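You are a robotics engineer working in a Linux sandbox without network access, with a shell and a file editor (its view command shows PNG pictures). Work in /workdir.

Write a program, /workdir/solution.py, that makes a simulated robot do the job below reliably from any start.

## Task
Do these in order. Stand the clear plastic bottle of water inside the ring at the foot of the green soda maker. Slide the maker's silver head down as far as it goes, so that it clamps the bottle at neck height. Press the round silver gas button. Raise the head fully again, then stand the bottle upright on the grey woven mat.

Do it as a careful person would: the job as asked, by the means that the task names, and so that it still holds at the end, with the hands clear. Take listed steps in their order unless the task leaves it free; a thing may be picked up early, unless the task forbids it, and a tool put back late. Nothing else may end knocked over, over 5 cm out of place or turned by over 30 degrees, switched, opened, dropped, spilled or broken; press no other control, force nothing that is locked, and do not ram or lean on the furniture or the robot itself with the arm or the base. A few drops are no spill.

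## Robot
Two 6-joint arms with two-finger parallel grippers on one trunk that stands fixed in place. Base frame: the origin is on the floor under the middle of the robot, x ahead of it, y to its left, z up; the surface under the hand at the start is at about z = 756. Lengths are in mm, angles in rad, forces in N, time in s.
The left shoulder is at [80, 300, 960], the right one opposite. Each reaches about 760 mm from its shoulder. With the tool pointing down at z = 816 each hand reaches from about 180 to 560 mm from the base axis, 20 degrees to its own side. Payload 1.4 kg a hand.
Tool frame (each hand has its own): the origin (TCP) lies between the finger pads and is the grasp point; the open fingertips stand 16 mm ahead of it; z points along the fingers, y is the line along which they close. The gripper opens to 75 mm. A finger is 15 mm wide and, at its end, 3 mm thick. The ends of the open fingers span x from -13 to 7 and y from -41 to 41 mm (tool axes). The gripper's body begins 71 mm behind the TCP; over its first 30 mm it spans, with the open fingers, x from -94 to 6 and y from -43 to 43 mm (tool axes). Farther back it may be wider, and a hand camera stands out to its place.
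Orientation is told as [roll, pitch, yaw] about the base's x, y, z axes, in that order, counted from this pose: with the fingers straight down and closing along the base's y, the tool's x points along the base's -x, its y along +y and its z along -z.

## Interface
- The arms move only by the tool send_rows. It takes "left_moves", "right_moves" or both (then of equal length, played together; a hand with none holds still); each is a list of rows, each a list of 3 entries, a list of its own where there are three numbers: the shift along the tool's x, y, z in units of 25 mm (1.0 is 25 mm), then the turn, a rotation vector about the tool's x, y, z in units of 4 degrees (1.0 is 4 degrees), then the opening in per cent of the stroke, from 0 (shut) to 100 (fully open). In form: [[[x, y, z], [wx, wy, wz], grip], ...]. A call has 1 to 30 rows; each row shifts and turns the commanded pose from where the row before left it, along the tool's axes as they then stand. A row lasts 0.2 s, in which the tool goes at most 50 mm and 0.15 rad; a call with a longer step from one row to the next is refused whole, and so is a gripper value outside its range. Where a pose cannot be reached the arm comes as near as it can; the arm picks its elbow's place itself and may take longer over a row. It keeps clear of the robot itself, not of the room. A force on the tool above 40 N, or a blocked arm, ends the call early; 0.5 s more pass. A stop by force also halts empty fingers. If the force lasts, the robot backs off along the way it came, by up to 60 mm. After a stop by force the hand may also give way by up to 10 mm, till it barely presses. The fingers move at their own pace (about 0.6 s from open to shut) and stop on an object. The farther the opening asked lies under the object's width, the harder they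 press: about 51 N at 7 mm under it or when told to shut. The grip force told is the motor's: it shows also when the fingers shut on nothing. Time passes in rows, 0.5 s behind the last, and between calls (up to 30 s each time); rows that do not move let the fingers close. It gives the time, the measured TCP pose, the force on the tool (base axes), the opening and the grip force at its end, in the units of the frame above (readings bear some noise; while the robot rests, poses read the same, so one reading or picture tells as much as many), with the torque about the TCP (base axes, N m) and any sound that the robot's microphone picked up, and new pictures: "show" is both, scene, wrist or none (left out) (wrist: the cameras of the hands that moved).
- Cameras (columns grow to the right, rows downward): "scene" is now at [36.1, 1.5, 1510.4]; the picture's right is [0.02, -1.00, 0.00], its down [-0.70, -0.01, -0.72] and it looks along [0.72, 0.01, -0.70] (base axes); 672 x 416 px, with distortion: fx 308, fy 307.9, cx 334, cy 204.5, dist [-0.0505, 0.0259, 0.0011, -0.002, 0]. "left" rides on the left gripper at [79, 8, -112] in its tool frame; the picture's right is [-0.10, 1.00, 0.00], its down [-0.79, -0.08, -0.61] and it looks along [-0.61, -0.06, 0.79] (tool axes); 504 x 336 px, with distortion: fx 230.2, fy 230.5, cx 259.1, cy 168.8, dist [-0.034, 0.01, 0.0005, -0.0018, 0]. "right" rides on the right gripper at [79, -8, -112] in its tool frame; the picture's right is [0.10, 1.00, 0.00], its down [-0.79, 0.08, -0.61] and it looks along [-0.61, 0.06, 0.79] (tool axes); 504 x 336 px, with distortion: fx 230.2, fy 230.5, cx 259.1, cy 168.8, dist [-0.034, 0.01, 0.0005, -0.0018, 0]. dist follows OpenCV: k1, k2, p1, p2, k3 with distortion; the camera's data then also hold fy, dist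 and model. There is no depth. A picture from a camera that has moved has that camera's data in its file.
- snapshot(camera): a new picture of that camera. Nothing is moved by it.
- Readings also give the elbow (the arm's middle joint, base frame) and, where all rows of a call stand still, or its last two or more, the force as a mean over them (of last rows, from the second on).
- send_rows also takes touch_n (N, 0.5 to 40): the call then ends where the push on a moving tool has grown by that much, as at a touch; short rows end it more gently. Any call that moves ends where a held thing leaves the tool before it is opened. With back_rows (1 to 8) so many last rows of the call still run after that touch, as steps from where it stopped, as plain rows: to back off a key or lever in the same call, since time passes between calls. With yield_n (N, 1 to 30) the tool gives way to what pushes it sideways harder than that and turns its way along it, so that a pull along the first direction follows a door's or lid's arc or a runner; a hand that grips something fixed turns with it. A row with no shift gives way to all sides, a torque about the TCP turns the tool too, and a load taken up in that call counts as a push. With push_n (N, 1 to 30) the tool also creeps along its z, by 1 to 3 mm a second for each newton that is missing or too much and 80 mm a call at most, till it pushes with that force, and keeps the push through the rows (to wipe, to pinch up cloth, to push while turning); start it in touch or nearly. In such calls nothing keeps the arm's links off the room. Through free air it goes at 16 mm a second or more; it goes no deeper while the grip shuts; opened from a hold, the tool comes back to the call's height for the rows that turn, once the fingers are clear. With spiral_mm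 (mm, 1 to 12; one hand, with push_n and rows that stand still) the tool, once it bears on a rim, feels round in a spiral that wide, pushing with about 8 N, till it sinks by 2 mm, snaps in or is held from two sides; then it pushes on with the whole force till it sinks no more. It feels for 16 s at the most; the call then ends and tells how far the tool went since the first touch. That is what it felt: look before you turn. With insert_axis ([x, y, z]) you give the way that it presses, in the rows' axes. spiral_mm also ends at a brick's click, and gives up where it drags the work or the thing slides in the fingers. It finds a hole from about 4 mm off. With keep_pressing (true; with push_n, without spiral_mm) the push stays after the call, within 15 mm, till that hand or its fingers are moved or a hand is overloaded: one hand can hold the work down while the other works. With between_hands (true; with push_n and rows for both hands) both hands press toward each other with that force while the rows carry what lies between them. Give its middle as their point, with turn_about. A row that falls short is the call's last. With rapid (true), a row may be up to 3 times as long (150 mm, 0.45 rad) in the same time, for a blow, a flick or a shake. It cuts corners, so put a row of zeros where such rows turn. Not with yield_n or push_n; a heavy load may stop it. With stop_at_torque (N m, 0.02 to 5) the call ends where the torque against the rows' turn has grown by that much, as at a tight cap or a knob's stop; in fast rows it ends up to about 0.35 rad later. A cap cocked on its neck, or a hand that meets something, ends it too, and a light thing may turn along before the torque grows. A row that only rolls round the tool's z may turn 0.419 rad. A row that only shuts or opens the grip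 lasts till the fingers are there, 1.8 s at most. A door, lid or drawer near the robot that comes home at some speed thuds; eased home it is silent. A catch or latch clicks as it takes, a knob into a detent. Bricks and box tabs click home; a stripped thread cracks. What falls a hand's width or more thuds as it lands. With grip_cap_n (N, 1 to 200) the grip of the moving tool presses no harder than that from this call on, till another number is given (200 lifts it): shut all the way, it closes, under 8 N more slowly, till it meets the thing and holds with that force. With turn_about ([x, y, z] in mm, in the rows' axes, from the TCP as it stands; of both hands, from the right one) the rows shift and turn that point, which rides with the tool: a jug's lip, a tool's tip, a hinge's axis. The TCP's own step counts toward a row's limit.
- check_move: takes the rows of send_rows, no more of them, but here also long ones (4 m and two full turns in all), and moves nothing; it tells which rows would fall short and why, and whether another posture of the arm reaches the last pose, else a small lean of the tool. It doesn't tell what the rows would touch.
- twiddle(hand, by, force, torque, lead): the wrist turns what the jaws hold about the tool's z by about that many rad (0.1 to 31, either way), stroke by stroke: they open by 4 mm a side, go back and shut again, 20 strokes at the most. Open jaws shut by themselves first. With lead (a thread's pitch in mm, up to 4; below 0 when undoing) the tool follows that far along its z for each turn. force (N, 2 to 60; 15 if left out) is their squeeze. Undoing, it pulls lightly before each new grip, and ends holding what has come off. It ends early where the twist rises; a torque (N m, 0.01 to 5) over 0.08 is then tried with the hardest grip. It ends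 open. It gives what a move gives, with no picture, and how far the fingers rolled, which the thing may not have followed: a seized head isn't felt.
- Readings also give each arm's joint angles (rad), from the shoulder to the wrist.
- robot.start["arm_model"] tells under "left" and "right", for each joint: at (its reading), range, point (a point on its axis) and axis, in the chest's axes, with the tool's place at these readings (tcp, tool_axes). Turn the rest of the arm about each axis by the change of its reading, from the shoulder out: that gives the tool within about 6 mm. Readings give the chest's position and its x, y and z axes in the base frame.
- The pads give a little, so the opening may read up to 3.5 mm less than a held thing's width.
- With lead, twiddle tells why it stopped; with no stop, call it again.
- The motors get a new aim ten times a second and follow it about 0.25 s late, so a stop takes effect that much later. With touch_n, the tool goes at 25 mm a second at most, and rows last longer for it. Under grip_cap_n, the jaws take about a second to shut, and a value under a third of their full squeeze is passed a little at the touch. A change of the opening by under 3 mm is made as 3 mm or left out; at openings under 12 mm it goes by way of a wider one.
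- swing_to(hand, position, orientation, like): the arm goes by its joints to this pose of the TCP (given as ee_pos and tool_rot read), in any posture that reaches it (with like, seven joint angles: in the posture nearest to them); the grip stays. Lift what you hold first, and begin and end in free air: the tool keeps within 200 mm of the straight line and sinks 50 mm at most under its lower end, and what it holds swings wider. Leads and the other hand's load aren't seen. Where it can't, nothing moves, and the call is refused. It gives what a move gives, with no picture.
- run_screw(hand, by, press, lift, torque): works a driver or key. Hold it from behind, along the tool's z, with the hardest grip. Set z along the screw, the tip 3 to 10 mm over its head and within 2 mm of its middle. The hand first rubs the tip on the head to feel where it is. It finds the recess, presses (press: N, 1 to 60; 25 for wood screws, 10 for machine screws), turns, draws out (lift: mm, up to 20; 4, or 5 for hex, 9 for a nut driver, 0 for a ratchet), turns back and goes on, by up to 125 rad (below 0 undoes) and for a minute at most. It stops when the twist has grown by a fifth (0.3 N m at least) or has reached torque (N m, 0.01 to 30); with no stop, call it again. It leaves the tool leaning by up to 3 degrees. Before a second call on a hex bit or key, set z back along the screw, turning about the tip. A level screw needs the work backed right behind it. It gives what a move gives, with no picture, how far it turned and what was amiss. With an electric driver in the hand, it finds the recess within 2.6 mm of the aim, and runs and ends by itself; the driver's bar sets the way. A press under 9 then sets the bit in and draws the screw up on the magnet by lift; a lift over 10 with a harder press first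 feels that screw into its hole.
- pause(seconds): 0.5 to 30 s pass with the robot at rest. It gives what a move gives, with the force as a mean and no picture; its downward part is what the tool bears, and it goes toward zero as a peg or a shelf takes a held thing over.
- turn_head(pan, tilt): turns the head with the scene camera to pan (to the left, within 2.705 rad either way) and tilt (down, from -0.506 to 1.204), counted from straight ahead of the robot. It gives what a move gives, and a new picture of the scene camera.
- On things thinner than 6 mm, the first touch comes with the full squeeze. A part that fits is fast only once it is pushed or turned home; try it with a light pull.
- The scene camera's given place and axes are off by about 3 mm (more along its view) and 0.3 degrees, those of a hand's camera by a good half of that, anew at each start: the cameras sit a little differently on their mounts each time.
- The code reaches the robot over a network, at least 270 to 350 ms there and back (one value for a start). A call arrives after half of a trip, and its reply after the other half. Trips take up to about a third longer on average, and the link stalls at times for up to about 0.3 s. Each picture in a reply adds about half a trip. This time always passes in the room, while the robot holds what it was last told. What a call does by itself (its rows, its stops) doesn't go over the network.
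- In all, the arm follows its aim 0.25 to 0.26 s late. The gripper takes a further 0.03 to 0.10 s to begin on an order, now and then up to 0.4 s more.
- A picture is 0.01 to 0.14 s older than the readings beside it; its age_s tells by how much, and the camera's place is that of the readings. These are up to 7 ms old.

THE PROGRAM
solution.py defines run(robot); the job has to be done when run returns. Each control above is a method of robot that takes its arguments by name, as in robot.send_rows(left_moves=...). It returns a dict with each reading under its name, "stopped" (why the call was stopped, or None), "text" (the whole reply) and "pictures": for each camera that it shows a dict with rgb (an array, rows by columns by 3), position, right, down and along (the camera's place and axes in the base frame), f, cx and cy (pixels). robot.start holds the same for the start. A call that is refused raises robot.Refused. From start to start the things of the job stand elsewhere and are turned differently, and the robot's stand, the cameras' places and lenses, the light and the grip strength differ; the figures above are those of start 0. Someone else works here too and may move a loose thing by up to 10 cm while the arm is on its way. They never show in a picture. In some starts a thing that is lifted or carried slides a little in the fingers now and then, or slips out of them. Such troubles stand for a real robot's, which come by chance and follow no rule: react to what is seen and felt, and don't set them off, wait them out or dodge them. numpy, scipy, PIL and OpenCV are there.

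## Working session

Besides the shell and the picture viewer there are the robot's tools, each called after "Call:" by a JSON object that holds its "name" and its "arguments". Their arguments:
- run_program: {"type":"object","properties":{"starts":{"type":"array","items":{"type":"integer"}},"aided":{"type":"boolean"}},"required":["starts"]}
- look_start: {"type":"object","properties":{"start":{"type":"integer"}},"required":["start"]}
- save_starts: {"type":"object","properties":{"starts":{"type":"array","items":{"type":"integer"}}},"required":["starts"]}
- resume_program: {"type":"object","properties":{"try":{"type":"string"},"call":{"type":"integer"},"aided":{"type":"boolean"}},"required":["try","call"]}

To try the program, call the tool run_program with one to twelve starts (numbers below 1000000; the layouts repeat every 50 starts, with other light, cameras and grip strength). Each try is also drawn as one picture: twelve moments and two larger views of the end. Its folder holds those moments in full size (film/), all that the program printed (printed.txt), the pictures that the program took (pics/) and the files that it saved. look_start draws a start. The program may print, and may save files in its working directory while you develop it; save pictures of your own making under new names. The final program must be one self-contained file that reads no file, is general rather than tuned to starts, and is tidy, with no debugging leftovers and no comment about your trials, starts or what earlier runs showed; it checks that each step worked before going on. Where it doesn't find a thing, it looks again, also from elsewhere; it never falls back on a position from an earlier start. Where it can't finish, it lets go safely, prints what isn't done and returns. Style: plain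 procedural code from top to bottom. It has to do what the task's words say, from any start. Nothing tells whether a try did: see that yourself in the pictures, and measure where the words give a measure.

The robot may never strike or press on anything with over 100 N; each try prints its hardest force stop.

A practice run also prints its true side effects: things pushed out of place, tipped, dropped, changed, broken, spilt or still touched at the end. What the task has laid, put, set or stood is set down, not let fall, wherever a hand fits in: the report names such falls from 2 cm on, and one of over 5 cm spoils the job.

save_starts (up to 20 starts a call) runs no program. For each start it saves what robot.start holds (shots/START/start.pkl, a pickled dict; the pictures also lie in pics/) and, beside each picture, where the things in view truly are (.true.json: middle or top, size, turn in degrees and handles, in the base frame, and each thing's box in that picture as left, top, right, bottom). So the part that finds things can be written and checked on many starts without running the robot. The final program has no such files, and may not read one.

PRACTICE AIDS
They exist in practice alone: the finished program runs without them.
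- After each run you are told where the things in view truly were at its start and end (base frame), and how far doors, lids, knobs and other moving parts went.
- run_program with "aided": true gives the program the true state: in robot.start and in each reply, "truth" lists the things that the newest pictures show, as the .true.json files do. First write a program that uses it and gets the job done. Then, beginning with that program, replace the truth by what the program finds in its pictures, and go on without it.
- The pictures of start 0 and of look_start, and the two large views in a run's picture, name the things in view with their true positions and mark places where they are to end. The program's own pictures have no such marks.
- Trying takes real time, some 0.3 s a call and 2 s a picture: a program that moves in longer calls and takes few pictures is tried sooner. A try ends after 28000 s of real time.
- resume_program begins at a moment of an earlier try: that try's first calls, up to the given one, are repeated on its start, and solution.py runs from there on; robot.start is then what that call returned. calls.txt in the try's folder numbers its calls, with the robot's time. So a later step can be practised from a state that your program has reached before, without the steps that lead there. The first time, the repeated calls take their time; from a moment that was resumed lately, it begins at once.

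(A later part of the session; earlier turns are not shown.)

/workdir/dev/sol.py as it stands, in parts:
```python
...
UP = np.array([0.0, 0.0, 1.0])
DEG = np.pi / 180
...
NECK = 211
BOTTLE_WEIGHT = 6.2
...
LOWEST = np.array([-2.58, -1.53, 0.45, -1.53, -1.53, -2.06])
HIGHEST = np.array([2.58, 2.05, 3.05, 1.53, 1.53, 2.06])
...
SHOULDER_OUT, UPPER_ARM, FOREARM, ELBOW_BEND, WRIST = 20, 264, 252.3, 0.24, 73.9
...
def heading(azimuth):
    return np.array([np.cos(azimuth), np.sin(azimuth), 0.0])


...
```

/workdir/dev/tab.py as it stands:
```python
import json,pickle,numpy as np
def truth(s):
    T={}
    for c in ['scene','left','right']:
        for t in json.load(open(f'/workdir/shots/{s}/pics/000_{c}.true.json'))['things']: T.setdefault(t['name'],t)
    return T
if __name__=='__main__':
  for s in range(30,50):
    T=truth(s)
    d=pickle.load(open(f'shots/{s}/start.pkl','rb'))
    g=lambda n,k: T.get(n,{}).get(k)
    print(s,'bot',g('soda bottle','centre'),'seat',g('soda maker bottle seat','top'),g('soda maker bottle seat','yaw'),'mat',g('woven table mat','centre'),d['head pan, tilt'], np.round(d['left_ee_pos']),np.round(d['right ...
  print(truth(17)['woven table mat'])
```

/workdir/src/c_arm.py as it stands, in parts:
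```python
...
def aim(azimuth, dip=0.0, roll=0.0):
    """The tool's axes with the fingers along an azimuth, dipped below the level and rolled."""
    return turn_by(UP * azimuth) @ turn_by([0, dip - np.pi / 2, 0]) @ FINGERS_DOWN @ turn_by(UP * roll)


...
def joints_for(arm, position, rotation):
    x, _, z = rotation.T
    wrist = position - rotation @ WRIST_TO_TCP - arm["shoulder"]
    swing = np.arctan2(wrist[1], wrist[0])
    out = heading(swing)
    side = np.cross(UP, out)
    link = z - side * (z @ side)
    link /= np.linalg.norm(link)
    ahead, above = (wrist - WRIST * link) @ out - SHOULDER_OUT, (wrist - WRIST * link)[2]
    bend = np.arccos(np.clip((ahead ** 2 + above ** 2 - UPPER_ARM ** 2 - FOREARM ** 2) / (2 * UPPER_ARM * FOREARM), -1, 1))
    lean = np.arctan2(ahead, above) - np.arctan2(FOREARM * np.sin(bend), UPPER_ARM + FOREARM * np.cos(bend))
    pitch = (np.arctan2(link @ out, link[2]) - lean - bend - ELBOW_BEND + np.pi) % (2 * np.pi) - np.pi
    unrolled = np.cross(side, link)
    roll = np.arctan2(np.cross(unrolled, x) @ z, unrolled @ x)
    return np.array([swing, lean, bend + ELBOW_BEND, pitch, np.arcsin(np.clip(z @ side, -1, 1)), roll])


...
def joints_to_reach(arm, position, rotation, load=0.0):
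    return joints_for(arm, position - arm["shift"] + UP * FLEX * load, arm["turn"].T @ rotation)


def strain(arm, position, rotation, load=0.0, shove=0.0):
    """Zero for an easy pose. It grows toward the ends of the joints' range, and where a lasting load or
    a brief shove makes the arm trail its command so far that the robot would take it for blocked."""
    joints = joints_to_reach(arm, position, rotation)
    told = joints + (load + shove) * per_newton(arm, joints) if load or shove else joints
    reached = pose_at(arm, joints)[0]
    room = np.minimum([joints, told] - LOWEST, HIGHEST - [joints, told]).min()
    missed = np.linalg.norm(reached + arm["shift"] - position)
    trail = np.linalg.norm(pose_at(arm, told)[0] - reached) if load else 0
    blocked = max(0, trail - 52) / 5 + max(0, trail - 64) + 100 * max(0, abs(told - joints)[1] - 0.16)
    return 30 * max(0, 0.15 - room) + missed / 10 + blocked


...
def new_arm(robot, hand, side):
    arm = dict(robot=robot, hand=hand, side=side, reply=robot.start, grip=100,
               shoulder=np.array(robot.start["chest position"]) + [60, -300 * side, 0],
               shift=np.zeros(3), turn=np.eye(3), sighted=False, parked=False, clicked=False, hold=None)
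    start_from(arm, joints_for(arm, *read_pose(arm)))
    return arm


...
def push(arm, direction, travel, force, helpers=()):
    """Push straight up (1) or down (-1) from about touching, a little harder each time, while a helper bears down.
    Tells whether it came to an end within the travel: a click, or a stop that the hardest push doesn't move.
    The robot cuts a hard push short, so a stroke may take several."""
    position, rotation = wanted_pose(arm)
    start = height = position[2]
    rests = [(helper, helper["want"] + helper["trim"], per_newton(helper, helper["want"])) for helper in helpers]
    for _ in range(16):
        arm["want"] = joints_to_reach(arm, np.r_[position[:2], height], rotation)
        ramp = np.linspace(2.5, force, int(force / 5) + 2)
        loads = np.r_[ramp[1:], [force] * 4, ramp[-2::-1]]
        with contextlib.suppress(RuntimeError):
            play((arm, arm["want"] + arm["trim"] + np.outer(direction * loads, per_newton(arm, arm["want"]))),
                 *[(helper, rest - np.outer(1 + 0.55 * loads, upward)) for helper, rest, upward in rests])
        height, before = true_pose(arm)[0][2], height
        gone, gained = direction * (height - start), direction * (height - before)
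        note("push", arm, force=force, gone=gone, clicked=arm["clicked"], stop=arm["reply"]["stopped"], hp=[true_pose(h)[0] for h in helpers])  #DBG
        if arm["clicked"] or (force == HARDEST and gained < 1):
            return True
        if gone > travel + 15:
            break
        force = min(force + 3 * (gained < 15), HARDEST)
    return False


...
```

```bash
cd /workdir && cat src/d_job.py; cat src/z_dbg.py
```

```text
# ---------------------------------------------------------------- keeping track of things and hands

def on_maker(maker, x, y, z):
    return maker["seat"] + turn_by(UP * maker["yaw"]) @ [x, y, z]


def from_foot(maker, point):
    """The level way from the core of the maker's foot to a point."""
    x, y, _ = (point - maker["seat"]) @ turn_by(UP * maker["yaw"])
    middle, length, width, radius = FOOT[:4]
    core = on_maker(maker, np.clip(x, middle - length + radius, middle + length - radius), np.clip(y, radius - width, width - radius), 0)
    return (point - core) * [1, 1, 0]


def standing_at(maker, point):
    """The point on the maker's foot or on the table under a point."""
    return np.r_[point[:2], SEAT if np.linalg.norm(from_foot(maker, point)) < FOOT[3] else TABLE]


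def snapshot(robot, camera="scene"):
    return robot.snapshot(camera=camera)["pictures"][camera]


def look_toward(robot, point):
    return robot.turn_head(pan=float(np.arctan2(point[1], point[0])), tilt=0.95)["pictures"]["scene"]


def look_for(robot, name, find, toward=None):
    """What find returns for a picture. The head looks toward a point first, then all round."""
    found = None if toward is None else find(look_toward(robot, toward))
    for pan, tilt in ((0, 0.9), (0.6, 0.9), (-0.6, 0.9), (0.3, 0.7), (-0.3, 0.7), (0.3, 1.1), (-0.3, 1.1)):
        if found is None:
            found = find(robot.turn_head(pan=pan, tilt=tilt)["pictures"]["scene"])
    if found is None:
        raise RuntimeError(f"{name} is nowhere in sight")
    return found


def refind_maker(picture, last):
    """The maker at its last place or elsewhere, or None. Its head's drop stands unless the picture clearly differs."""
    field = edge_field(picture)
    maker, score = fit_maker(picture, field, last, 5, (FOOT, COLUMN, BUTTON))
    maker = maker if score > 0.35 else find_maker(picture, last["drop"])
    if maker is None:
        return None
    drop = head_drop(picture, maker)
    if abs(drop - last["drop"]) > 15:
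        maker["drop"] = np.clip(drop, 0, HEAD_TRAVEL)
    maker = fit_maker(picture, field, maker, 2)[0]
    note("maker", None, maker=maker, score=score, drop=drop)  #DBG
    return maker


def refind_bottle(picture, world, faint=True):
    """The standing bottle's foot at its last place or elsewhere, or None. With faint, a weak outline nearby will do."""
    field, maker = edge_field(picture), world["maker"]
    foot, _, score = fit_bottle(picture, field, standing_at(maker, world["bottle"]), 10)
    foot = foot if score > 0.33 else find_bottle(picture)
    if foot is None and faint:
        foot = find_bottle(picture, world["bottle"])
    if foot is not None and standing_at(maker, foot)[2] != foot[2]:
        foot = fit_bottle(picture, field, standing_at(maker, foot), 12)[0]
    note("bottle", None, foot=foot, score=score)  #DBG
    return foot


def track_maker(robot, world):
    last = world["maker"]
    world["maker"] = look_for(robot, "the soda maker", lambda picture: refind_maker(picture, last), last["seat"])
    return world["maker"]


def track_bottle(robot, world):
    world["bottle"] = look_for(robot, "the bottle", lambda picture: refind_bottle(picture, world), world["maker"]["seat"])
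    return world["bottle"]


def on_mat(robot, foot):
    """Whether there is weave all round the near side of a bottle that stands here."""
    picture = look_toward(robot, foot)
    around = foot + 60 * np.array([[heading(np.arctan2(foot[1], foot[0]) + a) for a in np.linspace(1.6, 4.7, 20)]])
    note("mat", None, foot=foot, woven=values_at(picture, woven(picture), around).mean())  #DBG
    return values_at(picture, woven(picture), around).mean() > 0.9


def hand_view(arm, picture):
    """The hand's picture with its camera put where it is held to truly be."""
    axes = {name: arm["turn"] @ picture[name] for name in ("right", "down", "along")}
    return dict(picture, **axes, position=true_pose(arm)[0] + arm["turn"] @ (picture["position"] - read_pose(arm)[0]))


def fit_hand(arm, picture, maker, foot, blur, reach, angle, samples):
    """The arm with the correction under which its picture best shows these things, and the fit's score."""
    view = hand_view(arm, picture)
    outlines = [] if maker is None else [maker_outline(view["position"], maker, step=5)]
    outlines += [] if foot is None else [bottle_outline(view["position"], foot, step=2)]
    shift, rotation, score = fit_outline(view, edge_field(picture, blur, 9), np.vstack(outlines),
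                                         true_pose(arm)[0], [reach] * 3 + [angle] * 3, samples)
    return dict(arm, shift=arm["shift"] - shift @ rotation, turn=rotation.T @ arm["turn"]), score


def sight(arm, picture, maker, foot=None):
    """Correct the hand's true place from how its camera sees the maker and the standing bottle.
    A first sighting searches widely. The bottle has the last word on the shift. Tells whether it worked."""
    trial = arm
    for search in [(2.0, 18, 0.07, 60000)] * (not arm["sighted"]) + [(1.0, 7, 0.03, 15000), (0.8, 2.5, 0.01, 3000)]:
        trial, score = fit_hand(trial, picture, maker, foot, *search)
    bottle_score = 0  #DBG
    arm["sighted"] = score > 0.24
    if foot is not None:
        trial, bottle_score = fit_hand(trial, picture, None, foot, 0.8, 3, 0, 2000)
        arm["sighted"] = score > 0.19 and bottle_score > 0.17
    note("sight", trial, score=score, bscore=bottle_score, maker=maker, foot=foot)  #DBG
    if arm["sighted"]:
        arm.update(shift=trial["shift"], turn=trial["turn"])
    return arm["sighted"]


def home_in(arm, position, rotation, within, maker, foot=None):
    """Go to a pose and sight the hand there, again while that changes its place by much."""
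    for _ in range(3):
        move(arm, position, rotation, step=20)
        before = arm["shift"]
        if sight(arm, snapshot(arm["robot"], arm["hand"]), maker, foot) and np.linalg.norm(arm["shift"] - before) < within:
            return
    raise RuntimeError("the hand's camera can't confirm where the hand is")


def crowding(maker, point, azimuth):
    """Zero where a level hand at the point is well clear of the maker's head and column."""
    x, y, _ = ((point - np.outer(np.arange(0, 300, 30), heading(azimuth)) - maker["seat"]) @ turn_by(UP * maker["yaw"])).T
    return max(0, 125 - np.hypot(x - np.clip(x, 0, COLUMN[0]), y).min()) / 10


def best_approach(arm, maker, point, dip, back, load=0.0, shove=0.0, roll=0.0, slant=45, leeway=25, lower=0, beside=False):
    """The cost, azimuth and dip of the easiest way to a point from a stand-off behind it.
    The hand best comes in slantwise from its own side of the maker."""
    options = []
    for off in np.arange(-leeway, leeway + 1, 5):
        azimuth = maker["yaw"] + arm["side"] * (slant + off) * DEG
        for extra in sorted(range(-lower, 21, 2), key=abs):
            rotation = aim(azimuth, dip + extra * DEG, roll * arm["side"])
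            reach = strain(arm, point, rotation, load, shove) + strain(arm, point - back * heading(azimuth), rotation)
            cost = abs(off) / 25 + abs(extra) / 5 + reach + (crowding(maker, point, azimuth) if beside else 0)
            options.append((cost, azimuth, dip + extra * DEG))
            if cost - reach > min(options)[0] or reach < 0.01:
                break
    return min(options)


def best_arm(arms, plan):
    """The arm whose plan, a cost first, is cheapest, and the rest of that plan. One at work is preferred."""
    (cost, *rest), arm = min(((plan(arm), arm) for arm in arms), key=lambda both: both[0][0] + 2 * both[1]["parked"])
    note("plan", arm, cost=cost, rest=[np.round(r / DEG) if np.ndim(r) == 0 else r.round() for r in rest])  #DBG
    if cost > 20:
        raise RuntimeError("out of both arms' reach")
    return arm, *rest


def face_maker(arms, arm, maker):
    """Give a hand its first sighting, well clear of the maker's head."""
    if not arm["sighted"]:
        point = on_maker(maker, 0, 0, HEAD[5] + 15)
        _, azimuth, dip = best_approach(arm, maker, point, 10 * DEG, 130)
        position, rotation = point - 130 * heading(azimuth), aim(azimuth, dip)
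        travel(arms, arm, position, rotation)
        home_in(arm, position, rotation, 20, maker)


# ---------------------------------------------------------------- handling the bottle

def holds_bottle(arm):
    return arm["hold"] is not None and 36 < arm["reply"][arm["hand"] + "_width"] < 50


def held_bottle(arm):
    """The held bottle's foot and axis, from the hand's place and how it sits in the fingers."""
    position, rotation = true_pose(arm)
    return position + rotation @ arm["hold"]["foot"], rotation @ aim(0, arm["hold"]["dip"])[2]


def holding_pose(arm, foot, azimuth, under_head=False):
    """The hand's pose that puts the held bottle's foot at a point. Under the maker's head
    the neck leans back toward the hand, so that the fingers stay clear."""
    lean = max(0, LEAN + arm["hold"]["dip"] / 2) * under_head
    rotation = aim(azimuth, arm["hold"]["dip"] - lean)
    return foot + UP * BOTTLE[0][1] * np.sin(lean) - rotation @ arm["hold"]["foot"], rotation


def bear(arm, foot, azimuth, under_head=False, step=10):
    """Bring the held bottle's foot to a point. A lift that friction holds back is cut short, and is tried harder."""
    for extra in (0, 0.6, 1.2):
        with contextlib.suppress(RuntimeError):
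            return move(arm, *holding_pose(arm, foot, azimuth, under_head), BOTTLE_WEIGHT + extra, step)
        if not holds_bottle(arm):
            raise RuntimeError("the bottle has left the fingers")
    raise RuntimeError("the arm is blocked")


def plan_taking(arm, maker, foot):
    needs = dict(leeway=35) if foot[2] == SEAT else dict(leeway=45, beside=True)
    return best_approach(arm, maker, foot + UP * NECK, -4 * DEG, 140 if foot[2] == SEAT else 70, BOTTLE_WEIGHT, **needs)


def take_bottle(robot, arms, arm, world):
    """Close the fingers on the neck of the standing bottle and lift it a little. Returns the hand's azimuth."""
    maker, foot = world["maker"], world["bottle"]
    face_maker(arms, arm, maker)
    in_maker = foot[2] == SEAT
    _, azimuth, dip = plan_taking(arm, maker, foot)
    rotation = aim(azimuth, dip)
    neck = foot + UP * NECK - GRIP_AHEAD * heading(azimuth)
    stand_off = neck - (110 if in_maker else 70) * heading(azimuth)
    travel(arms, arm, stand_off, rotation)
    set_grip(arm, 100)
    for position, within, seen in ((stand_off, 14, None if in_maker else foot), (neck - 22 * heading(azimuth), 8, foot)):
        now = refind_bottle(snapshot(robot), world, faint=False)
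        if now is not None and np.linalg.norm(now - foot) > 10:
            raise RuntimeError("the bottle has been moved")
        home_in(arm, position, rotation, within, maker, seen)
    move(arm, neck, rotation, step=8)
    settle(arm, 2.5)
    position, rotation = true_pose(arm)
    arm["hold"] = dict(foot=(foot - position) @ rotation * [1, 0, 1], dip=-np.arcsin(rotation[2, 2]))
    set_grip(arm, 0)
    note("taken", arm, shot=True)  #DBG
    if not holds_bottle(arm):
        raise RuntimeError("the fingers missed the bottle's neck")
    bear(arm, foot + UP * HOVER, azimuth, in_maker, 5)
    settle(arm, 3)
    check_hold(arm, snapshot(robot, arm["hand"]))
    return azimuth


def check_hold(arm, picture):
    """See in the hand's picture that the bottle is still in the fingers, and note how far it has slid."""
    view, (foot, axis) = hand_view(arm, picture), held_bottle(arm)
    outline = bottle_outline(view["position"], foot, axis, step=3)
    shift, rotation, score = fit_outline(view, edge_field(picture, 0.8, 9), outline, foot + NECK * axis, [2, 2, 5, 0.03, 0.03, 0])
    note("hold", arm, slid=shift, turned=turn_between(np.eye(3), rotation) / DEG, score=score, shot=True)  #DBG
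    if not holds_bottle(arm):
        raise RuntimeError("the bottle has left the fingers")
    if score > 0.2 and shift[2] < -4:
        arm["hold"]["foot"] = arm["hold"]["foot"] + shift[2] * axis @ true_pose(arm)[1]


def route(maker, start, start_azimuth, goal, azimuth):
    """The bottle's foot and the hand's azimuth along a way low over the table, round the maker's foot."""
    count = int(max(np.linalg.norm(goal - start) / 14, abs(azimuth - start_azimuth) / 0.06)) + 2
    way = []
    for share in np.linspace(0, 1, count + 1)[1:]:
        foot = np.r_[(start + (goal - start) * share)[:2], TABLE + HOVER]
        away = from_foot(maker, foot)
        foot = foot + away * max(0, FOOT_BERTH / np.linalg.norm(away) - 1)
        way.append((foot, start_azimuth + (azimuth - start_azimuth) * share))
    return way


def plan_carrying(arm, maker, foot, cost, azimuth, goal):
    """The cost of taking the bottle and carrying it to a goal, given the cost and azimuth there."""
    taking, start_azimuth, _ = plan_taking(arm, maker, foot)
    start, goal = (point - 140 * heading(a) * (point[2] == SEAT) for point, a in ((foot, start_azimuth), (goal, azimuth)))
    way = route(maker, start, start_azimuth, goal, azimuth)
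    return [taking + cost + max(strain(arm, point + UP * NECK, aim(a, 6 * DEG), BOTTLE_WEIGHT) for point, a in way) / 2]


def carry(arm, maker, goal, azimuth):
    position, rotation = wanted_pose(arm)
    way = route(maker, position + rotation @ arm["hold"]["foot"], azimuth_of(rotation), goal, azimuth)
    follow(arm, [holding_pose(arm, *point) for point in way], trim=np.zeros(6))


def hover_before_ring(arm, maker, azimuth, distance, z=SEAT, under_head=True):
    bear(arm, np.r_[(maker["seat"] - distance * heading(azimuth))[:2], z + HOVER], azimuth, under_head)


def lift_out(arm, maker, azimuth):
    """Take the held bottle off the maker's foot and down to the table's level beside it."""
    for distance in (45, 140):
        settle(arm, 3)
        hover_before_ring(arm, maker, azimuth, distance)
    hover_before_ring(arm, maker, azimuth, 140, TABLE, False)


def touch_down(arm, spot, azimuth, under_head=False):
    """Lower the held bottle onto a spot and hand its weight over. The robot may stop the arm at the touch."""
    pose = holding_pose(arm, spot, azimuth, under_head)
    with contextlib.suppress(RuntimeError):
        move(arm, *pose, step=5)
    if not holds_bottle(arm):
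        raise RuntimeError("the bottle has left the fingers")
    move(arm, *pose, load=0.0)


def let_go(arm, distance):
    """Slacken the arm, open the fingers and draw back. Opening can shift the robot's command, so it is set anew."""
    resting = joints_for(arm, *read_pose(arm))
    play((arm, [resting] * 2))
    start_from(arm, resting)
    set_grip(arm, 100)
    arm["hold"] = None
    back_off(arm, distance)
    swing(arm, arm["want"])


def ring_error(robot, arm, world, z=None):
    """Where the head camera sees the held bottle's foot: from the ring's middle, and from where it was held to be."""
    picture, (foot, axis) = snapshot(robot), held_bottle(arm)
    field = edge_field(picture)
    maker, score = fit_maker(picture, field, world["maker"], 3)
    seen, seen_axis, bottle_score = fit_bottle(picture, field, np.r_[foot[:2], z or foot[2]], 8, 0.02, axis, 195)
    note("ring", arm, maker=maker, score=score, seen=seen, axis=seen_axis, held=(foot, axis), bscore=bottle_score)  #DBG
    if score < 0.25 or bottle_score < 0.25:
        raise RuntimeError("the bottle or the ring is not where it should be")
    world["maker"] = maker
    return (seen - maker["seat"]) * [1, 1, 0], (seen - foot) * [1, 1, 0]


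def hover_over(robot, arm, world, offset, azimuth, within):
    """Bring the bottle's foot over a point near the ring's middle, by what the head camera sees."""
    for _ in range(4):
        bear(arm, world["maker"]["seat"] + offset + UP * HOVER, azimuth, True)
        settle(arm, min(within, 3))
        error, surprise = ring_error(robot, arm, world)
        arm["hold"]["foot"] = arm["hold"]["foot"] + surprise @ true_pose(arm)[1]
        if np.linalg.norm(error - offset) < within:
            return


def recover(arm, world):
    """After trouble: set down the bottle if it is still held, and draw the hand back and up."""
    if arm["parked"] or "maker" not in world:
        return
    maker, rotation = world["maker"], wanted_pose(arm)[1]
    azimuth = azimuth_of(rotation)
    if arm["hold"] is not None:
        world["bottle"] = held_bottle(arm)[0]
        if holds_bottle(arm):
            if np.linalg.norm(from_foot(maker, world["bottle"])) < FOOT_BERTH - 15:
                bear(arm, np.r_[world["bottle"][:2], SEAT + HOVER], azimuth, True, 5)
                lift_out(arm, maker, azimuth)
            world["bottle"] = standing_at(maker, held_bottle(arm)[0])
            touch_down(arm, world["bottle"], azimuth)
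        let_go(arm, 40)
    withdraw(arm, 80)
    arm["sighted"] = False


# ---------------------------------------------------------------- the job's steps

def survey(robot, arms, world):
    for arm in arms:
        park(arm)
    world["maker"] = look_for(robot, "the soda maker", lambda picture: find_maker(picture, 0))
    world["bottle"] = look_for(robot, "the bottle", find_bottle, world["maker"]["seat"])


def bottle_into_ring(robot, arms, world):
    maker, foot = track_maker(robot, world), track_bottle(robot, world)
    arm = best_arm(arms, lambda arm: plan_carrying(arm, maker, foot, *plan_taking(arm, maker, maker["seat"])[:2], maker["seat"]))[0]
    azimuth = take_bottle(robot, arms, arm, world)

    if world["bottle"][2] != SEAT:
        maker = track_maker(robot, world)
        pitch = arm["hold"]["dip"] / 2 - LEAN
        azimuth = best_approach(arm, maker, maker["seat"] + UP * (NECK + HOVER), pitch, 140, BOTTLE_WEIGHT, leeway=35)[1]
        carry(arm, maker, maker["seat"] - 140 * heading(azimuth), azimuth)
        for distance in (140, 60):
            hover_before_ring(arm, world["maker"], azimuth, distance)
            picture = snapshot(robot, arm["hand"])
            sight(arm, picture, world["maker"])
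            check_hold(arm, picture)
            hover_over(robot, arm, world, -distance * heading(azimuth), azimuth, 10)
    offset = np.zeros(3)
    for _ in range(3):
        hover_over(robot, arm, world, offset, azimuth, 2)
        touch_down(arm, world["maker"]["seat"] + offset, azimuth, True)
        error = ring_error(robot, arm, world, SEAT)[0]
        if np.linalg.norm(error) < 4.5:
            break
        offset = np.clip(offset - 0.6 * error, -6, 6)
    let_go(arm, 110)

    maker, picture = track_maker(robot, world), snapshot(robot)
    foot, axis, score = fit_bottle(picture, edge_field(picture), maker["seat"], 6, 0.04)
    note("seated", arm, foot=foot, axis=axis, score=score, maker=maker)  #DBG
    world["bottle"] = foot
    if score < 0.25 or np.linalg.norm(foot - maker["seat"]) > 12 or axis[2] < np.cos(2.2 * DEG):
        raise RuntimeError("the bottle doesn't stand within the ring")


def lower_head(robot, arms, world):
    maker = track_maker(robot, world)
    if maker["drop"] == HEAD_TRAVEL:
        return
    top = on_maker(maker, 10, 0, HEAD[5] - maker["drop"] + TIP_BELOW_TCP)
    arm, azimuth, dip = best_arm(arms, lambda arm: best_approach(arm, maker, top, 12 * DEG, 60, shove=-23, slant=60))
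    face_maker(arms, arm, maker)
    above = np.r_[top[:2], SEAT + HEAD[5] + 40]
    travel(arms, arm, above, aim(azimuth, dip))
    set_grip(arm, 0)
    arm["clicked"] = False
    move(arm, top, aim(azimuth, dip), step=10)
    if push(arm, -1, HEAD_TRAVEL - maker["drop"], 12):
        world["maker"] = dict(maker, drop=HEAD_TRAVEL)
    move(arm, above, aim(azimuth, dip))
    back_off(arm, 110)
    if track_maker(robot, world)["drop"] < HEAD_TRAVEL:
        raise RuntimeError("the head is not all the way down")


def plan_press(arm, maker):
    button = on_maker(maker, BUTTON[0] - 15, 0, BUTTON[5] + TIP_BELOW_TCP + 15)
    return best_approach(arm, maker, button, 12 * DEG, 90, leeway=45, lower=10)


def press_button(robot, arms, world):
    maker = track_maker(robot, world)
    arm, azimuth, dip = best_arm(arms, lambda arm: plan_press(arm, maker))
    rotation = aim(azimuth, dip)
    button = on_maker(maker, BUTTON[0], 0, BUTTON[5] + TIP_BELOW_TCP) - 16 * heading(azimuth)
    stand_off = button + UP * 20 - 90 * heading(azimuth)
    face_maker(arms, arm, maker)
    travel(arms, arm, stand_off, rotation)
    set_grip(arm, 0)
    home_in(arm, stand_off, rotation, 12, maker)
    move(arm, button + UP * 20, rotation, step=15)
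    settle(arm, 3)
    arm["clicked"] = False
    with contextlib.suppress(RuntimeError):
        move(arm, button, step=6)
        move(arm, button, load=-9)
    note("pressed", arm, clicked=arm["clicked"], stop=arm["reply"]["stopped"])  #DBG
    if not arm["clicked"]:
        move(arm, button, rotation, load=0.0)
        push(arm, -1, 25, 15)
    move(arm, button + UP * 25, rotation, load=0.0, step=12)
    back_off(arm, 200 if np.cos(azimuth - maker["yaw"]) < 0.9 else 120)
    if not arm["clicked"]:
        raise RuntimeError("the gas button didn't click")


def steady_maker(arms, arm, maker):
    """Lay shut fingertips on the maker's foot, between the ring and the column. Tells whether they reach there."""
    tip = on_maker(maker, 49, -41 * arm["side"], 3)
    cost, azimuth, dip = best_approach(arm, maker, tip, 35 * DEG, 70, shove=-18, roll=np.pi / 2, slant=55, leeway=15, lower=10)
    note("plan", arm, cost=cost, rest=[azimuth / DEG, dip / DEG])  #DBG
    if cost > 8:
        return False
    rotation = aim(azimuth, dip, arm["side"] * np.pi / 2)
    position = tip - 16 * rotation[:, 2]
    stand_off = position + UP * 35 - 65 * heading(azimuth)
    face_maker(arms, arm, maker)
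    travel(arms, arm, stand_off - 50 * heading(azimuth), rotation)
    set_grip(arm, 0)
    move(arm, stand_off + UP * 20 - 50 * heading(azimuth), rotation)
    home_in(arm, stand_off, rotation, 12, maker)
    move(arm, position + UP * 20, rotation, step=12)
    settle(arm, 3)
    move(arm, position, rotation, step=6)
    return True


def plan_fork(arm, maker):
    point = on_maker(maker, 33, -26 * arm["side"], (HEAD[4] + HEAD[5]) / 2 - maker["drop"])
    return *best_approach(arm, maker, point, -5 * DEG, 110, shove=30, roll=np.pi / 2, slant=55, leeway=10), point


def raise_head(robot, arms, world):
    """One hand's open jaws, one above the other, fork the head's side next to the bottle's neck.
    The other hand holds the maker down, which would tip otherwise."""
    maker = track_maker(robot, world)
    if maker["drop"] == 0:
        return
    arm, azimuth, dip, fork = best_arm(arms, lambda arm: plan_fork(arm, maker))
    rotation = aim(azimuth, dip, arm["side"] * np.pi / 2)
    face_maker(arms, arm, maker)
    helpers = [other for other in arms if other is not arm and steady_maker(arms, other, maker)]
    travel([arm] if helpers else arms, arm, fork - 110 * heading(azimuth), rotation)
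    set_grip(arm, 100)
    home_in(arm, fork - 110 * heading(azimuth), rotation, 14, maker)
    home_in(arm, fork - 65 * heading(azimuth), rotation, 8, maker)
    move(arm, fork, rotation, step=10)
    settle(arm, 3)
    note("forked", arm, shot=True)  #DBG
    arm["clicked"] = False
    move(arm, fork + UP * 15, step=6)
    if push(arm, 1, maker["drop"], 18, helpers):
        world["maker"] = dict(maker, drop=0)
    risen = maker["drop"] if arm["clicked"] else min(true_pose(arm)[0][2] - 15 - fork[2], maker["drop"])
    move(arm, fork + UP * (risen + 3), rotation)
    back_off(arm, 120)
    for helper in helpers:
        move(helper, wanted_pose(helper)[0] + UP * 30, step=10)
        withdraw(helper, 110)
    if track_maker(robot, world)["drop"] > 0:
        raise RuntimeError("the head is not all the way up")


def plan_setting(arm, maker, mat):
    """The cost, azimuth and place of the best spot for this arm: near the mat's middle, and clear of the trunk."""
    spots, depths = mat
    best = np.inf, 0.0, spots[0]
    for spot, depth in zip(spots[::37], depths[::37]):
        neck = spot + UP * (NECK + HOVER)
        radial = np.arctan2(*(spot - arm["shoulder"])[1::-1])
        off_middle = max(0, 120 - depth) / 12 + np.linalg.norm(spot - spots.mean(0)) / 40
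        if spot[0] > 245 and off_middle < best[0]:
            for azimuth in radial + arm["side"] * np.array([0, 15, 30]) * DEG:
                cost = off_middle + crowding(maker, neck, azimuth) + strain(arm, neck, aim(azimuth, -4 * DEG), BOTTLE_WEIGHT)
                if cost < best[0]:
                    best = cost, azimuth, spot
    return best


def bottle_onto_mat(robot, arms, world):
    mat = look_for(robot, "the mat", find_mat)
    mat = look_for(robot, "the mat", find_mat, mat[0].mean(0))
    maker, foot = track_maker(robot, world), track_bottle(robot, world)
    if foot[2] == TABLE and on_mat(robot, foot):
        return
    arm = best_arm(arms, lambda arm: plan_carrying(arm, maker, foot, *plan_setting(arm, maker, mat)))[0]
    azimuth = take_bottle(robot, arms, arm, world)
    if world["bottle"][2] == SEAT:
        lift_out(arm, maker, azimuth)
    check_hold(arm, snapshot(robot, arm["hand"]))

    _, azimuth, spot = plan_setting(arm, maker, mat)
    note("spot", arm, spot=spot, azimuth=azimuth / DEG)  #DBG
    carry(arm, maker, spot, azimuth)
    check_hold(arm, snapshot(robot, arm["hand"]))
    settle(arm, 3)
    touch_down(arm, spot, azimuth)
    note("down", arm, shot=True)  #DBG
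    let_go(arm, 60)
    world["bottle"] = spot
    withdraw(arm, 30)
    if not on_mat(robot, track_bottle(robot, world)):
        raise RuntimeError("the bottle doesn't stand on the mat")


def run(robot):
    arms = [new_arm(robot, "right", 1), new_arm(robot, "left", -1)]
    world = {}
    steps = [(survey, "find the soda maker and the bottle"),
             (bottle_into_ring, "stand the bottle in the ring"),
             (lower_head, "slide the head down"),
             (press_button, "press the gas button"),
             (raise_head, "raise the head"),
             (bottle_onto_mat, "stand the bottle on the mat")]
    for number, (step, name) in enumerate(steps):
        for _ in range(5):
            try:
                note("step", None, name=name)  #DBG
                step(robot, arms, world)
                break
            except (RuntimeError, robot.Refused) as trouble:
                print(f"Trouble, trying to {name}: {trouble}")
                note("trouble", None, text=str(trouble))  #DBG
                for arm in arms:
                    try:
                        recover(arm, world)
                    except (RuntimeError, robot.Refused) as trouble:
                        print(f"Trouble, drawing the {arm['hand']} hand back: {trouble}")
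        else:
            print("Not done:", "; ".join(name for _, name in steps[number:]))
            return
    print("Done: the water is fizzed and the bottle stands on the mat.")


import pickle, copy, time, traceback
LOG = []
CALL = [0]
ROBOT = []


def note(tag, arm, shot=False, **more):
    if shot:
        ROBOT[0].snapshot(camera="scene")
    state = arm and {k: copy.deepcopy(v) for k, v in arm.items() if k not in ("robot", "reply")}
    LOG.append(("note", CALL[0], tag, state, copy.deepcopy(more)))


class Spy:
    def __init__(self, robot):
        self.r, self.start, self.Refused = robot, robot.start, robot.Refused
        self.keep("start", {}, robot.start)

    def keep(self, name, args, reply):
        slim = dict(reply, pictures={k: {a: b for a, b in v.items() if a != "rgb"} for k, v in (reply.get("pictures") or {}).items()})
        LOG.append(("call", CALL[0], name, args, slim))

    def __getattr__(self, name):
        def call(**args):
            CALL[0] += 1
            t0, c0 = time.time(), time.process_time()
            reply = getattr(self.r, name)(**args)
            self.keep(name, args, dict(reply, wall=(t0, time.time(), c0)))
            return reply
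        return call


real_run = run


def run(robot):
    ROBOT.append(Spy(robot))
    try:
        real_run(ROBOT[0])
    finally:
        pickle.dump(LOG, open("log.pkl", "wb"))
```

```bash
cd /workdir && cp -r src src_v4 && cat dev/mock.py && cat dev/z11.py && ls runs | tail -5
```

```text
import sol,pickle,sys,io,contextlib,numpy as np,cv2
from sol import *
from tab import truth
np.set_printoptions(precision=0,suppress=True,linewidth=220)
def handpts(width):
    P=[]
    for y in (-width/2-3,width/2+3):
        for z in np.linspace(16,-71,10):
            top=-13-(16-z)*.93
            P+=[[x,y,z] for x in np.linspace(top,7,4)]
    P+=[[x,y,z] for x in (-94,-45,6) for y in (-43,0,43) for z in (-71,-101,-150)]
    P+=[[x,y,z] for x in (55,100) for y in (-30,0,30) for z in (-90,-135)]
    return np.array(P,float)
def dist_block(b,p):
    m,l,w,r,lo,hi=b; c=np.abs(p[:,:2]-[m,0])-[l-r,w-r]; d=np.linalg.norm(np.maximum(c,0),axis=1)+np.minimum(c.max(1),0)-r
    dz=np.maximum(lo-p[:,2],p[:,2]-hi); return np.hypot(np.maximum(d,0),np.maximum(dz,0))+np.minimum(np.maximum(d,dz),0)
class R:
    class Refused(Exception): pass
    def __init__(s,n,move=(0,0)):
        T=truth(n); s.start=pickle.load(open(f'../shots/{n}/start.pkl','rb')); se=T['soda maker bottle seat']
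        s.m=dict(seat=np.r_[se['top'][:2],SEAT],yaw=(se['yaw']+90)*DEG,drop=0); s.foot=np.r_[np.array(T['soda bottle']['centre'][:2])+move,TABLE]
        C=np.ascontiguousarray(np.array(T['woven table mat']['corners'],np.float32)[:,:2]); G=level_grid(TABLE+3,4); s.C=C
        mask=cv2.fillConvexPoly(np.zeros(G.shape[:2],np.uint8),np.round((C-[100,-700])/4).astype(np.int32),1); dep=4*cv2.distanceTransform(np.pad(mask,1),cv2.DIST_L2,5)[1:-1,1:-1]
        s.mat=G[dep>55],dep[dep>55]; s.arms={}; s.t=0; s.calls=0; s.pics=0; s.step=''; s.S={}; s.extra=0
    def low(s,k,v): s.S[s.step,k]=min(s.S.get((s.step,k),1e9),v)
    def reply(s,h,text='',q=None):
        a=s.arms[h]; q=a['want'] if q is None else q
        p,Rm=pose_at(a,np.clip(q,LOWEST,HIGHEST)); p=p+UP*s.extra; s.extra=0
        import warnings; warnings.simplefilter('ignore')
        return {h+'_ee_pos':p,h+'_tool_rot':Rotation.from_matrix(Rm@FINGERS_DOWN).as_euler('xyz'),h+'_width':75 if a['grip'] else 43 if a['hold'] else 0,'stopped':None,'text':text}
    def check(s,a,q):
        p,Rm=pose_at(a,q); P=handpts(75 if a['grip'] else 43 if a['hold'] else 0)@Rm.T+p; L=(P-s.m['seat'])@turn_by(UP*s.m['yaw']); d=s.m['drop']
        s.low('col',dist_block(COLUMN,L).min()); s.low('head',dist_block(HEAD[:4]+(HEAD[4]-d,HEAD[5]-d),L).min())
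        if a['hold'] is None:
            z=P[:,2]-s.foot[2]; r=np.interp(z,[0,150,199,225],[40,40,22,22]); dd=np.linalg.norm(P[:,:2]-s.foot[:2],axis=1)-r
            s.low('bot',np.hypot(np.maximum(dd,0),np.maximum(z-225,0)).min())
        s.low('q',np.minimum(q-LOWEST,HIGHEST-q).min()*100)
    def send_rows(s,show,**k):
        (name,rows),*more=k.items(); h=name[:-6]; a=s.arms[h]; s.calls+=1; s.t+=.2*len(rows)+.9; text=''
        fr=sys._getframe(1); caller=fr.f_back.f_code.co_name; path=fr.f_locals['path']
        if caller=='push':
            text='heard: click'
            if s.step=='lower_head': s.m['drop']=58; s.extra=-58
            if s.step=='raise_head': s.m['drop']=0; s.extra=58
        elif caller in('park','travel'):
            for u,v in zip(path,path[1:]):
                for q in np.linspace(u,v,12): s.check(a,q)
            a['want']=path[-1]
        elif caller=='follow':
            l=fr.f_back.f_locals
            if not(fr.f_back.f_back.f_back.f_code.co_name=='push'):
              for (p,Rm),ld in zip(l['poses'],l['loads']):
                s.check(a,joints_to_reach(a,p,Rm)); 
            for q in path: s.low('told',np.minimum(q-LOWEST,HIGHEST-q).min()*100)
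            s.low('-miss',-np.linalg.norm(wanted_pose(a)[0]-l['poses'][-1][0])); s.low('-dip',-l['dip']/DEG)
            s.low('-lag',-np.linalg.norm(pose_at(a,a['sent'])[0]-pose_at(a,a['want'])[0]))
        r=s.reply(h,text)
        if more: r.update(s.reply(more[0][0][:-6],text))
        if caller=='push':
            for aa,pp in fr.f_locals['parts']:
                for q in aa['want']+np.outer([33*fr.f_back.f_locals['direction'] if aa is a else -19],per_newton(aa,aa['want'])): s.low('ptold',np.minimum(q-LOWEST,HIGHEST-q).min()*100)
        if a['hold']: s.foot=held_bottle(dict(a,reply=r))[0]
        return r
    def swing_to(s,hand,position,orientation):
        s.calls+=1; s.t+=1.5; return s.reply(hand,q=sys._getframe(1).f_locals['joints'])
    def snapshot(s,camera): s.calls+=1; s.pics+=1; s.t+=1.5; return {'pictures':{camera:s.start['pictures'][camera]}}
    def turn_head(s,pan,tilt): return s.snapshot('scene')
def go(n,move=(0,0)):
    r=R(n,move); keep=dict(vars(sol)); plans=[]
    def na(robot,h,side): a=keep['new_arm'](robot,h,side); r.arms[h]=a; return a
    def fb(p,f,foot,reach,lean=0,axis=UP,up=0): return np.r_[r.foot[:2],foot[2]],axis,.5
    def wrap(name):
        def f(*a): r.step=name; return keep[name](*a)
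        setattr(sol,name,f)
    for name in('survey','bottle_into_ring','lower_head','press_button','raise_head','bottle_onto_mat'): wrap(name)
    def ba(arms,plan):
        o=keep['best_arm'](arms,plan); c=plan(o[0]); plans.append(o[0]['hand'][0].upper()+'%.1f'%c[0]+''.join('/%.0f'%(v/DEG) for v in c[1:3])); return o
    def sm(*a): o=keep['steady_maker'](*a); plans.append('H%d/%.0f/%.0f'%(o,azimuth_of(wanted_pose(a[1])[1])/DEG,-np.arcsin(wanted_pose(a[1])[1][2,2])/DEG)); return o
    vars(sol).update(steady_maker=sm,new_arm=na,best_arm=ba,find_maker=lambda p,d:dict(r.m),find_bottle=lambda p,near=None:r.foot.copy(),head_drop=lambda p,m:r.m['drop'],edge_field=lambda *a:None,
      fit_maker=lambda *a:(dict(r.m),.5),fit_bottle=fb,fit_hand=lambda arm,*a:(dict(arm),.5),fit_outline=lambda *a:(np.zeros(3),np.eye(3),.5),find_mat=lambda p:r.mat,woven=lambda p:None,values_at=lambda *a:np.ones(3))
    o=io.StringIO()
    try:
        with contextlib.redirect_stdout(o): sol.run(r)
    finally: vars(sol).update(keep)
    lim={'col':17,'head':6,'bot':8,'q':5,'told':1,'ptold':0,'-miss':-4,'-dip':-1,'-lag':-70}
    bad=[f'{st[:5]}:{k}={v:.0f}' for (st,k),v in r.S.items() if v<lim[k] and (st,k) not in(('lower_head','head'),('raise_head','head'),('press_button','col'))]
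    print(n,r.m['seat'][:2],f'{r.calls}c {r.pics}p {r.t:.0f}s',*plans,'in%.0f'%cv2.pointPolygonTest(r.C,tuple(map(float,r.foot[:2])),True),*bad,o.getvalue().replace('Done: the water is fizzed and the bottle stands on the mat.\n','')[:200])
if __name__=='__main__':
    for n in (map(int,sys.argv[1:]) if len(sys.argv)>1 else range(50)): go(n)
import mock,sol,sys,numpy as np
from sol import *
OUT=[];c0=mock.R.check
def check(s,a,q):
    c0(s,a,q)
    room=np.minimum(q-LOWEST,HIGHEST-q).min()
    if room<0.0 and not OUT.append(0):
        fr=sys._getframe(3); names=[]
        while fr and len(names)<6: names.append(fr.f_code.co_name); fr=fr.f_back
        p,R=pose_at(a,q); print(s.step,a["hand"],names[:5],p.round(),round(azimuth_of(R)/DEG),np.round(q*100),file=sys.stderr)
mock.R.check=check
b0=sol.best_arm
def ba(arms,plan):
    print([(a['hand'],round(plan(a)[0],1)) for a in arms],file=sys.stderr); return b0(arms,plan)
sol.best_arm=ba
mock.go(int(sys.argv[1]))
026_start111
026_start112
026_start113
026_start114
026_start115
```

```bash
cd /workdir && python - <<'E'
import re
p='src/c_arm.py'; s=open(p).read()
s=s.replace("""    bend = np.arccos(np.clip((ahead ** 2 + above ** 2 - UPPER_ARM ** 2 - FOREARM ** 2) / (2 * UPPER_ARM * FOREARM), -1, 1))
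""","""    bend = np.arccos(np.clip((ahead ** 2 + above ** 2 - UPPER_ARM ** 2 - FOREARM ** 2) / (2 * UPPER_ARM * FOREARM), -1, 1))
    bend = np.clip(bend, LOWEST[2] - ELBOW_BEND, HIGHEST[2] - ELBOW_BEND)
""")
s=s.replace("""    return 30 * max(0, 0.15 - room) + missed / 10 + blocked
""","""    return 30 * max(0, 0.15 - room) + 200 * max(0, 0.03 - room) + missed / 3 + blocked
""")
s=s.replace("""    start = height = position[2]
    rests""","""    start, height, arm["load"] = position[2], position[2], 0.0
    rests""")
open(p,'w').write(s)
E
python build.py && cd dev && cat > z20.py <<'E'
import mock,sol,sys,numpy as np
from sol import *
np.set_printoptions(precision=2,suppress=True,linewidth=220)
r=mock.R(17); m=r.m
for h,side in(('left',-1),('right',1)):
    a=new_arm(r,h,side)
    print(h)
    for rel in range(-110,111,10):
        az=m['yaw']+rel*DEG
        out=[]
        for dip in(-4,6):
            R=aim(az,dip*DEG); neck=m['seat']+UP*NECK
            q=joints_to_reach(a,neck,R)
            out.append('%5.1f'%strain(a,neck,R,BOTTLE_WEIGHT)+''.join('%6.1f'%strain(a,neck-b*heading(az),R) for b in(70,90,110,140))+' '+str(q))
        print(rel,*out)
E
python z20.py
```

```text
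1193 lines
left
-110 303.2 237.7 236.4 237.5 242.5 [ 0.54  0.77  1.8   2.76 -1.45 -2.53]  40.3 179.7 192.8 202.3 212.4 [ 0.51  0.44  1.74  1.58 -1.44  2.19]
-100 156.8 243.8 227.9 220.4 219.4 [ 0.54  0.45  2.49 -2.13 -1.47 -0.75]   3.3 107.6 149.6 174.3 196.2 [ 0.51  0.02  2.3   0.06 -1.43  0.8 ]
-90  29.8 345.2 275.0 226.1 201.7 [ 0.52  0.19  2.67 -1.55 -1.3  -0.25]   0.0   2.4   2.3  96.1 164.1 [ 0.49 -0.09  2.53 -0.53 -1.26  0.33]
-80   3.5  55.7 143.3 358.0 211.3 [ 0.48  0.06  2.77 -1.41 -1.08 -0.13]   0.0   0.0   0.5   2.3  67.9 [ 0.45 -0.18  2.66 -0.7  -1.05  0.18]
-70   2.0   3.3   8.0  39.6 343.5 [ 0.4  -0.06  2.86 -1.34 -0.84 -0.08]   0.0   0.0   0.0   0.0   1.8 [ 0.38 -0.27  2.74 -0.75 -0.81  0.11]
-60   0.9  15.4  18.4  20.8  24.8 [ 0.29 -0.15  2.93 -1.29 -0.55 -0.04]   0.0   1.3   1.8   2.0   1.3 [ 0.27 -0.36  2.81 -0.76 -0.53  0.06]
-50   2.2  19.4  21.1  21.0  92.8 [ 0.15 -0.22  2.97 -1.25 -0.24 -0.02]   0.7   2.6   3.1   3.2  12.1 [ 0.14 -0.41  2.84 -0.75 -0.23  0.02]
-40   2.7  19.9  21.1  38.1 122.1 [-0.01 -0.23  2.98 -1.24  0.1   0.01]   0.9   2.8   3.2   3.2  38.0 [-0.01 -0.42  2.85 -0.74  0.09 -0.01]
-30   1.5  17.7  20.3  21.9  23.4 [-0.16 -0.19  2.95 -1.27  0.42  0.03]   0.0   2.0   2.6   2.8   2.3 [-0.15 -0.39  2.82 -0.75  0.4  -0.05]
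-20   1.5  11.1  14.0  16.6 126.8 [-0.29 -0.1   2.89 -1.32  0.72  0.06]   0.0   0.0   0.2   0.2   0.0 [-0.26 -0.31  2.77 -0.76  0.69 -0.09]
-10   2.8  16.9  60.5 177.3 244.8 [-0.38  0.01  2.81 -1.38  0.98  0.11]   0.0   0.0   0.0   0.8   2.5 [-0.35 -0.22  2.7  -0.73  0.95 -0.15]
0  14.5 168.9 373.8 253.3 200.6 [-0.43  0.13  2.72 -1.47  1.21  0.19]   0.0   1.1   2.5   8.3 138.0 [-0.4  -0.12  2.59 -0.62  1.17 -0.25]
10  74.5 270.4 234.0 218.2 213.3 [-0.46  0.31  2.59 -1.76  1.4   0.42]   0.8  27.8 109.7 152.4 185.7 [-0.43 -0.04  2.43 -0.29  1.36 -0.52]
20 384.3 235.8 230.4 228.7 230.6 [-0.46  0.73  2.04  3.14  1.5   1.95]  16.7 159.3 179.4 193.0 206.6 [-0.44  0.23  1.96  0.96  1.47 -1.59]
30 273.5 245.7 248.1 252.2 261.6 [-0.45  0.8   1.65  2.62  1.37  2.8 ] 132.9 197.3 205.4 211.6 218.7 [-0.43  0.6   1.58  1.98  1.37 -2.59]
40 272.1 268.6 276.7 286.9 308.3 [-0.43  0.88  1.44  2.59  1.22  2.95] 192.7 217.8 229.9 243.4 268.7 [-0.41  0.75  1.39  2.25  1.23 -2.84]
50 287.4 303.8 323.2 350.0 354.7 [-0.4   0.98  1.23  2.65  1.08  3.01] 233.2 262.9 285.1 309.8 316.4 [-0.38  0.88  1.19  2.42  1.09 -2.94]
60 310.5 351.1 354.5 358.1 363.9 [-0.36  1.09  1.    2.74  0.94  3.05] 268.4 313.3 317.6 322.0 328.7 [-0.35  1.    0.97  2.56  0.95 -2.99]
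70 342.9 357.5 361.6 365.9 372.6 [-0.32  1.24  0.71  2.87  0.81  3.07] 307.7 323.6 328.1 332.6 339.6 [-0.31  1.15  0.68  2.72  0.82 -3.03]
80 374.8 363.5 368.2 373.0 380.5 [-0.27  1.37  0.45  2.99  0.69  3.08] 342.0 332.3 337.0 341.8 349.2 [-0.26  1.28  0.45  2.85  0.69 -3.05]
90 379.9 368.9 374.1 379.3 387.3 [-0.22  1.37  0.45  2.98  0.56  3.1 ] 350.0 339.6 344.5 349.6 357.3 [-0.21  1.29  0.45  2.85  0.57 -3.07]
100 384.3 373.5 379.0 384.6 393.0 [-0.17  1.37  0.45  2.97  0.44  3.11] 356.4 345.5 350.6 355.9 363.9 [-0.16  1.29  0.45  2.85  0.45 -3.09]
110 387.7 377.1 382.8 388.7 397.5 [-0.12  1.37  0.45  2.96  0.32  3.12] 361.2 350.0 355.3 360.7 369.0 [-0.11  1.3   0.45  2.86  0.32 -3.11]
right
-110 482.0 472.1 476.6 481.2 488.3 [ 1.22  1.41  0.45  2.95 -0.78 -3.07] 436.0 428.9 433.8 438.8 446.4 [ 1.21  1.35  0.45  2.76 -0.79  3.04]
-100 476.3 465.5 469.2 473.0 479.0 [ 1.24  1.41  0.45  2.97 -0.93 -3.05] 421.0 415.4 420.0 424.7 431.7 [ 1.24  1.35  0.45  2.74 -0.94  3.  ]
-90 472.2 459.7 462.3 465.0 469.4 [ 1.26  1.41  0.45  3.   -1.09 -3.01] 400.3 397.8 402.3 406.9 413.7 [ 1.25  1.34  0.45  2.69 -1.09  2.94]
-80 474.3 456.9 457.7 458.8 461.0 [ 1.28  1.41  0.45  3.07 -1.24 -2.93] 367.0 373.0 378.3 383.3 390.5 [ 1.27  1.33  0.45  2.6  -1.25  2.82]
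-70 436.3 464.9 461.5 459.2 457.2 [ 1.29  1.43  0.45 -3.02 -1.4  -2.72] 288.6 329.2 338.6 346.8 357.4 [ 1.28  1.29  0.45  2.33 -1.39  2.51]
-60  93.7 367.8 399.8 421.9 444.4 [ 1.29  1.49  0.45 -1.69 -1.5  -1.32]  65.2 196.6 234.3 262.5 292.7 [ 1.28  1.23  0.45  1.19 -1.46  1.29]
-50  34.2  27.9  30.9  42.5 206.6 [ 1.29  1.41  0.45 -0.63 -1.36 -0.34]  39.8  36.1  39.4  44.6  55.8 [ 1.27  1.26  0.45  0.33 -1.34  0.46]
-40  25.3   6.8   0.2   0.0   0.4 [ 1.27  1.38  0.45 -0.45 -1.18 -0.17]  29.3  15.4  14.2  13.4  13.1 [ 1.26  1.27  0.45  0.12 -1.16  0.24]
-30   4.8   0.0   0.0   0.0   0.0 [ 1.25  1.31  0.58 -0.44 -0.99 -0.11]  22.9   0.0   0.0   0.0   0.0 [ 1.24  1.27  0.45  0.04 -0.97  0.15]
-20  12.0   0.0   0.0   0.0   0.0 [ 1.22  1.13  0.93 -0.58 -0.78 -0.07]  11.6   0.0   0.0   0.0   0.0 [ 1.21  1.12  0.75 -0.16 -0.77  0.1 ]
-10  20.1   0.0   0.0   0.0   0.0 [ 1.18  1.03  1.11 -0.66 -0.57 -0.04]  19.6   0.0   0.0   0.0   0.0 [ 1.17  1.01  0.98 -0.29 -0.56  0.07]
0  26.6   0.0   0.0   0.0   0.0 [ 1.13  0.97  1.23 -0.7  -0.34 -0.03]  25.8   0.0   0.0   0.0   0.0 [ 1.13  0.95  1.1  -0.36 -0.34  0.04]
10  30.2   0.0   0.0   0.0   0.0 [ 1.08  0.94  1.28 -0.72 -0.12 -0.01]  29.2   0.0   0.0   0.0   0.0 [ 1.08  0.92  1.16 -0.39 -0.12  0.01]
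20  30.3   0.0   0.0   0.0   0.0 [ 1.02  0.94  1.28 -0.72  0.11  0.01]  29.3   0.0   0.0   0.0   0.0 [ 1.02  0.91  1.16 -0.4   0.11 -0.01]
30  26.8   0.0   0.0   0.0   0.0 [ 0.97  0.97  1.23 -0.7   0.34  0.02]  25.9   0.0   0.0   0.0   0.0 [ 0.97  0.94  1.1  -0.36  0.33 -0.04]
40  20.3   0.0   0.0   0.0   0.0 [ 0.92  1.03  1.12 -0.66  0.56  0.04]  19.8   0.0   0.0   0.0   0.0 [ 0.93  1.01  0.98 -0.29  0.55 -0.06]
50  12.2   0.0   0.0   0.0   0.0 [ 0.88  1.12  0.93 -0.59  0.77  0.07]  11.8   0.0   0.0   0.0   0.0 [ 0.89  1.12  0.76 -0.16  0.76 -0.1 ]
60   4.6   0.0   0.0   0.0   0.0 [ 0.85  1.3   0.6  -0.45  0.98  0.1 ]  22.7   0.0   0.0   0.0   0.0 [ 0.86  1.27  0.45  0.03  0.96 -0.15]
70  25.2   2.9   0.0   0.0   0.3 [ 0.83  1.38  0.45 -0.44  1.17  0.17]  29.1  15.0  13.7  12.8  12.4 [ 0.84  1.27  0.45  0.11  1.16 -0.24]
80  33.9  27.2  29.8  35.7 190.6 [ 0.81  1.41  0.45 -0.62  1.36  0.33]  39.4  35.3  38.3  43.2  53.3 [ 0.82  1.26  0.45  0.32  1.33 -0.45]
90  77.9 361.2 395.3 418.6 442.2 [ 0.81  1.49  0.45 -1.62  1.5   1.26]  64.0 189.4 228.9 258.4 289.9 [ 0.82  1.23  0.45  1.15  1.46 -1.25]
100 433.6 465.4 461.9 459.4 457.3 [ 0.81  1.43  0.45 -3.01  1.41  2.71] 284.8 327.5 337.1 345.5 356.2 [ 0.82  1.29  0.45  2.32  1.4  -2.5 ]
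110 474.5 456.9 457.6 458.7 460.8 [0.82 1.41 0.45 3.07 1.25 2.93] 365.8 372.2 377.5 382.5 389.8 [ 0.83  1.33  0.45  2.6   1.25 -2.82]
```

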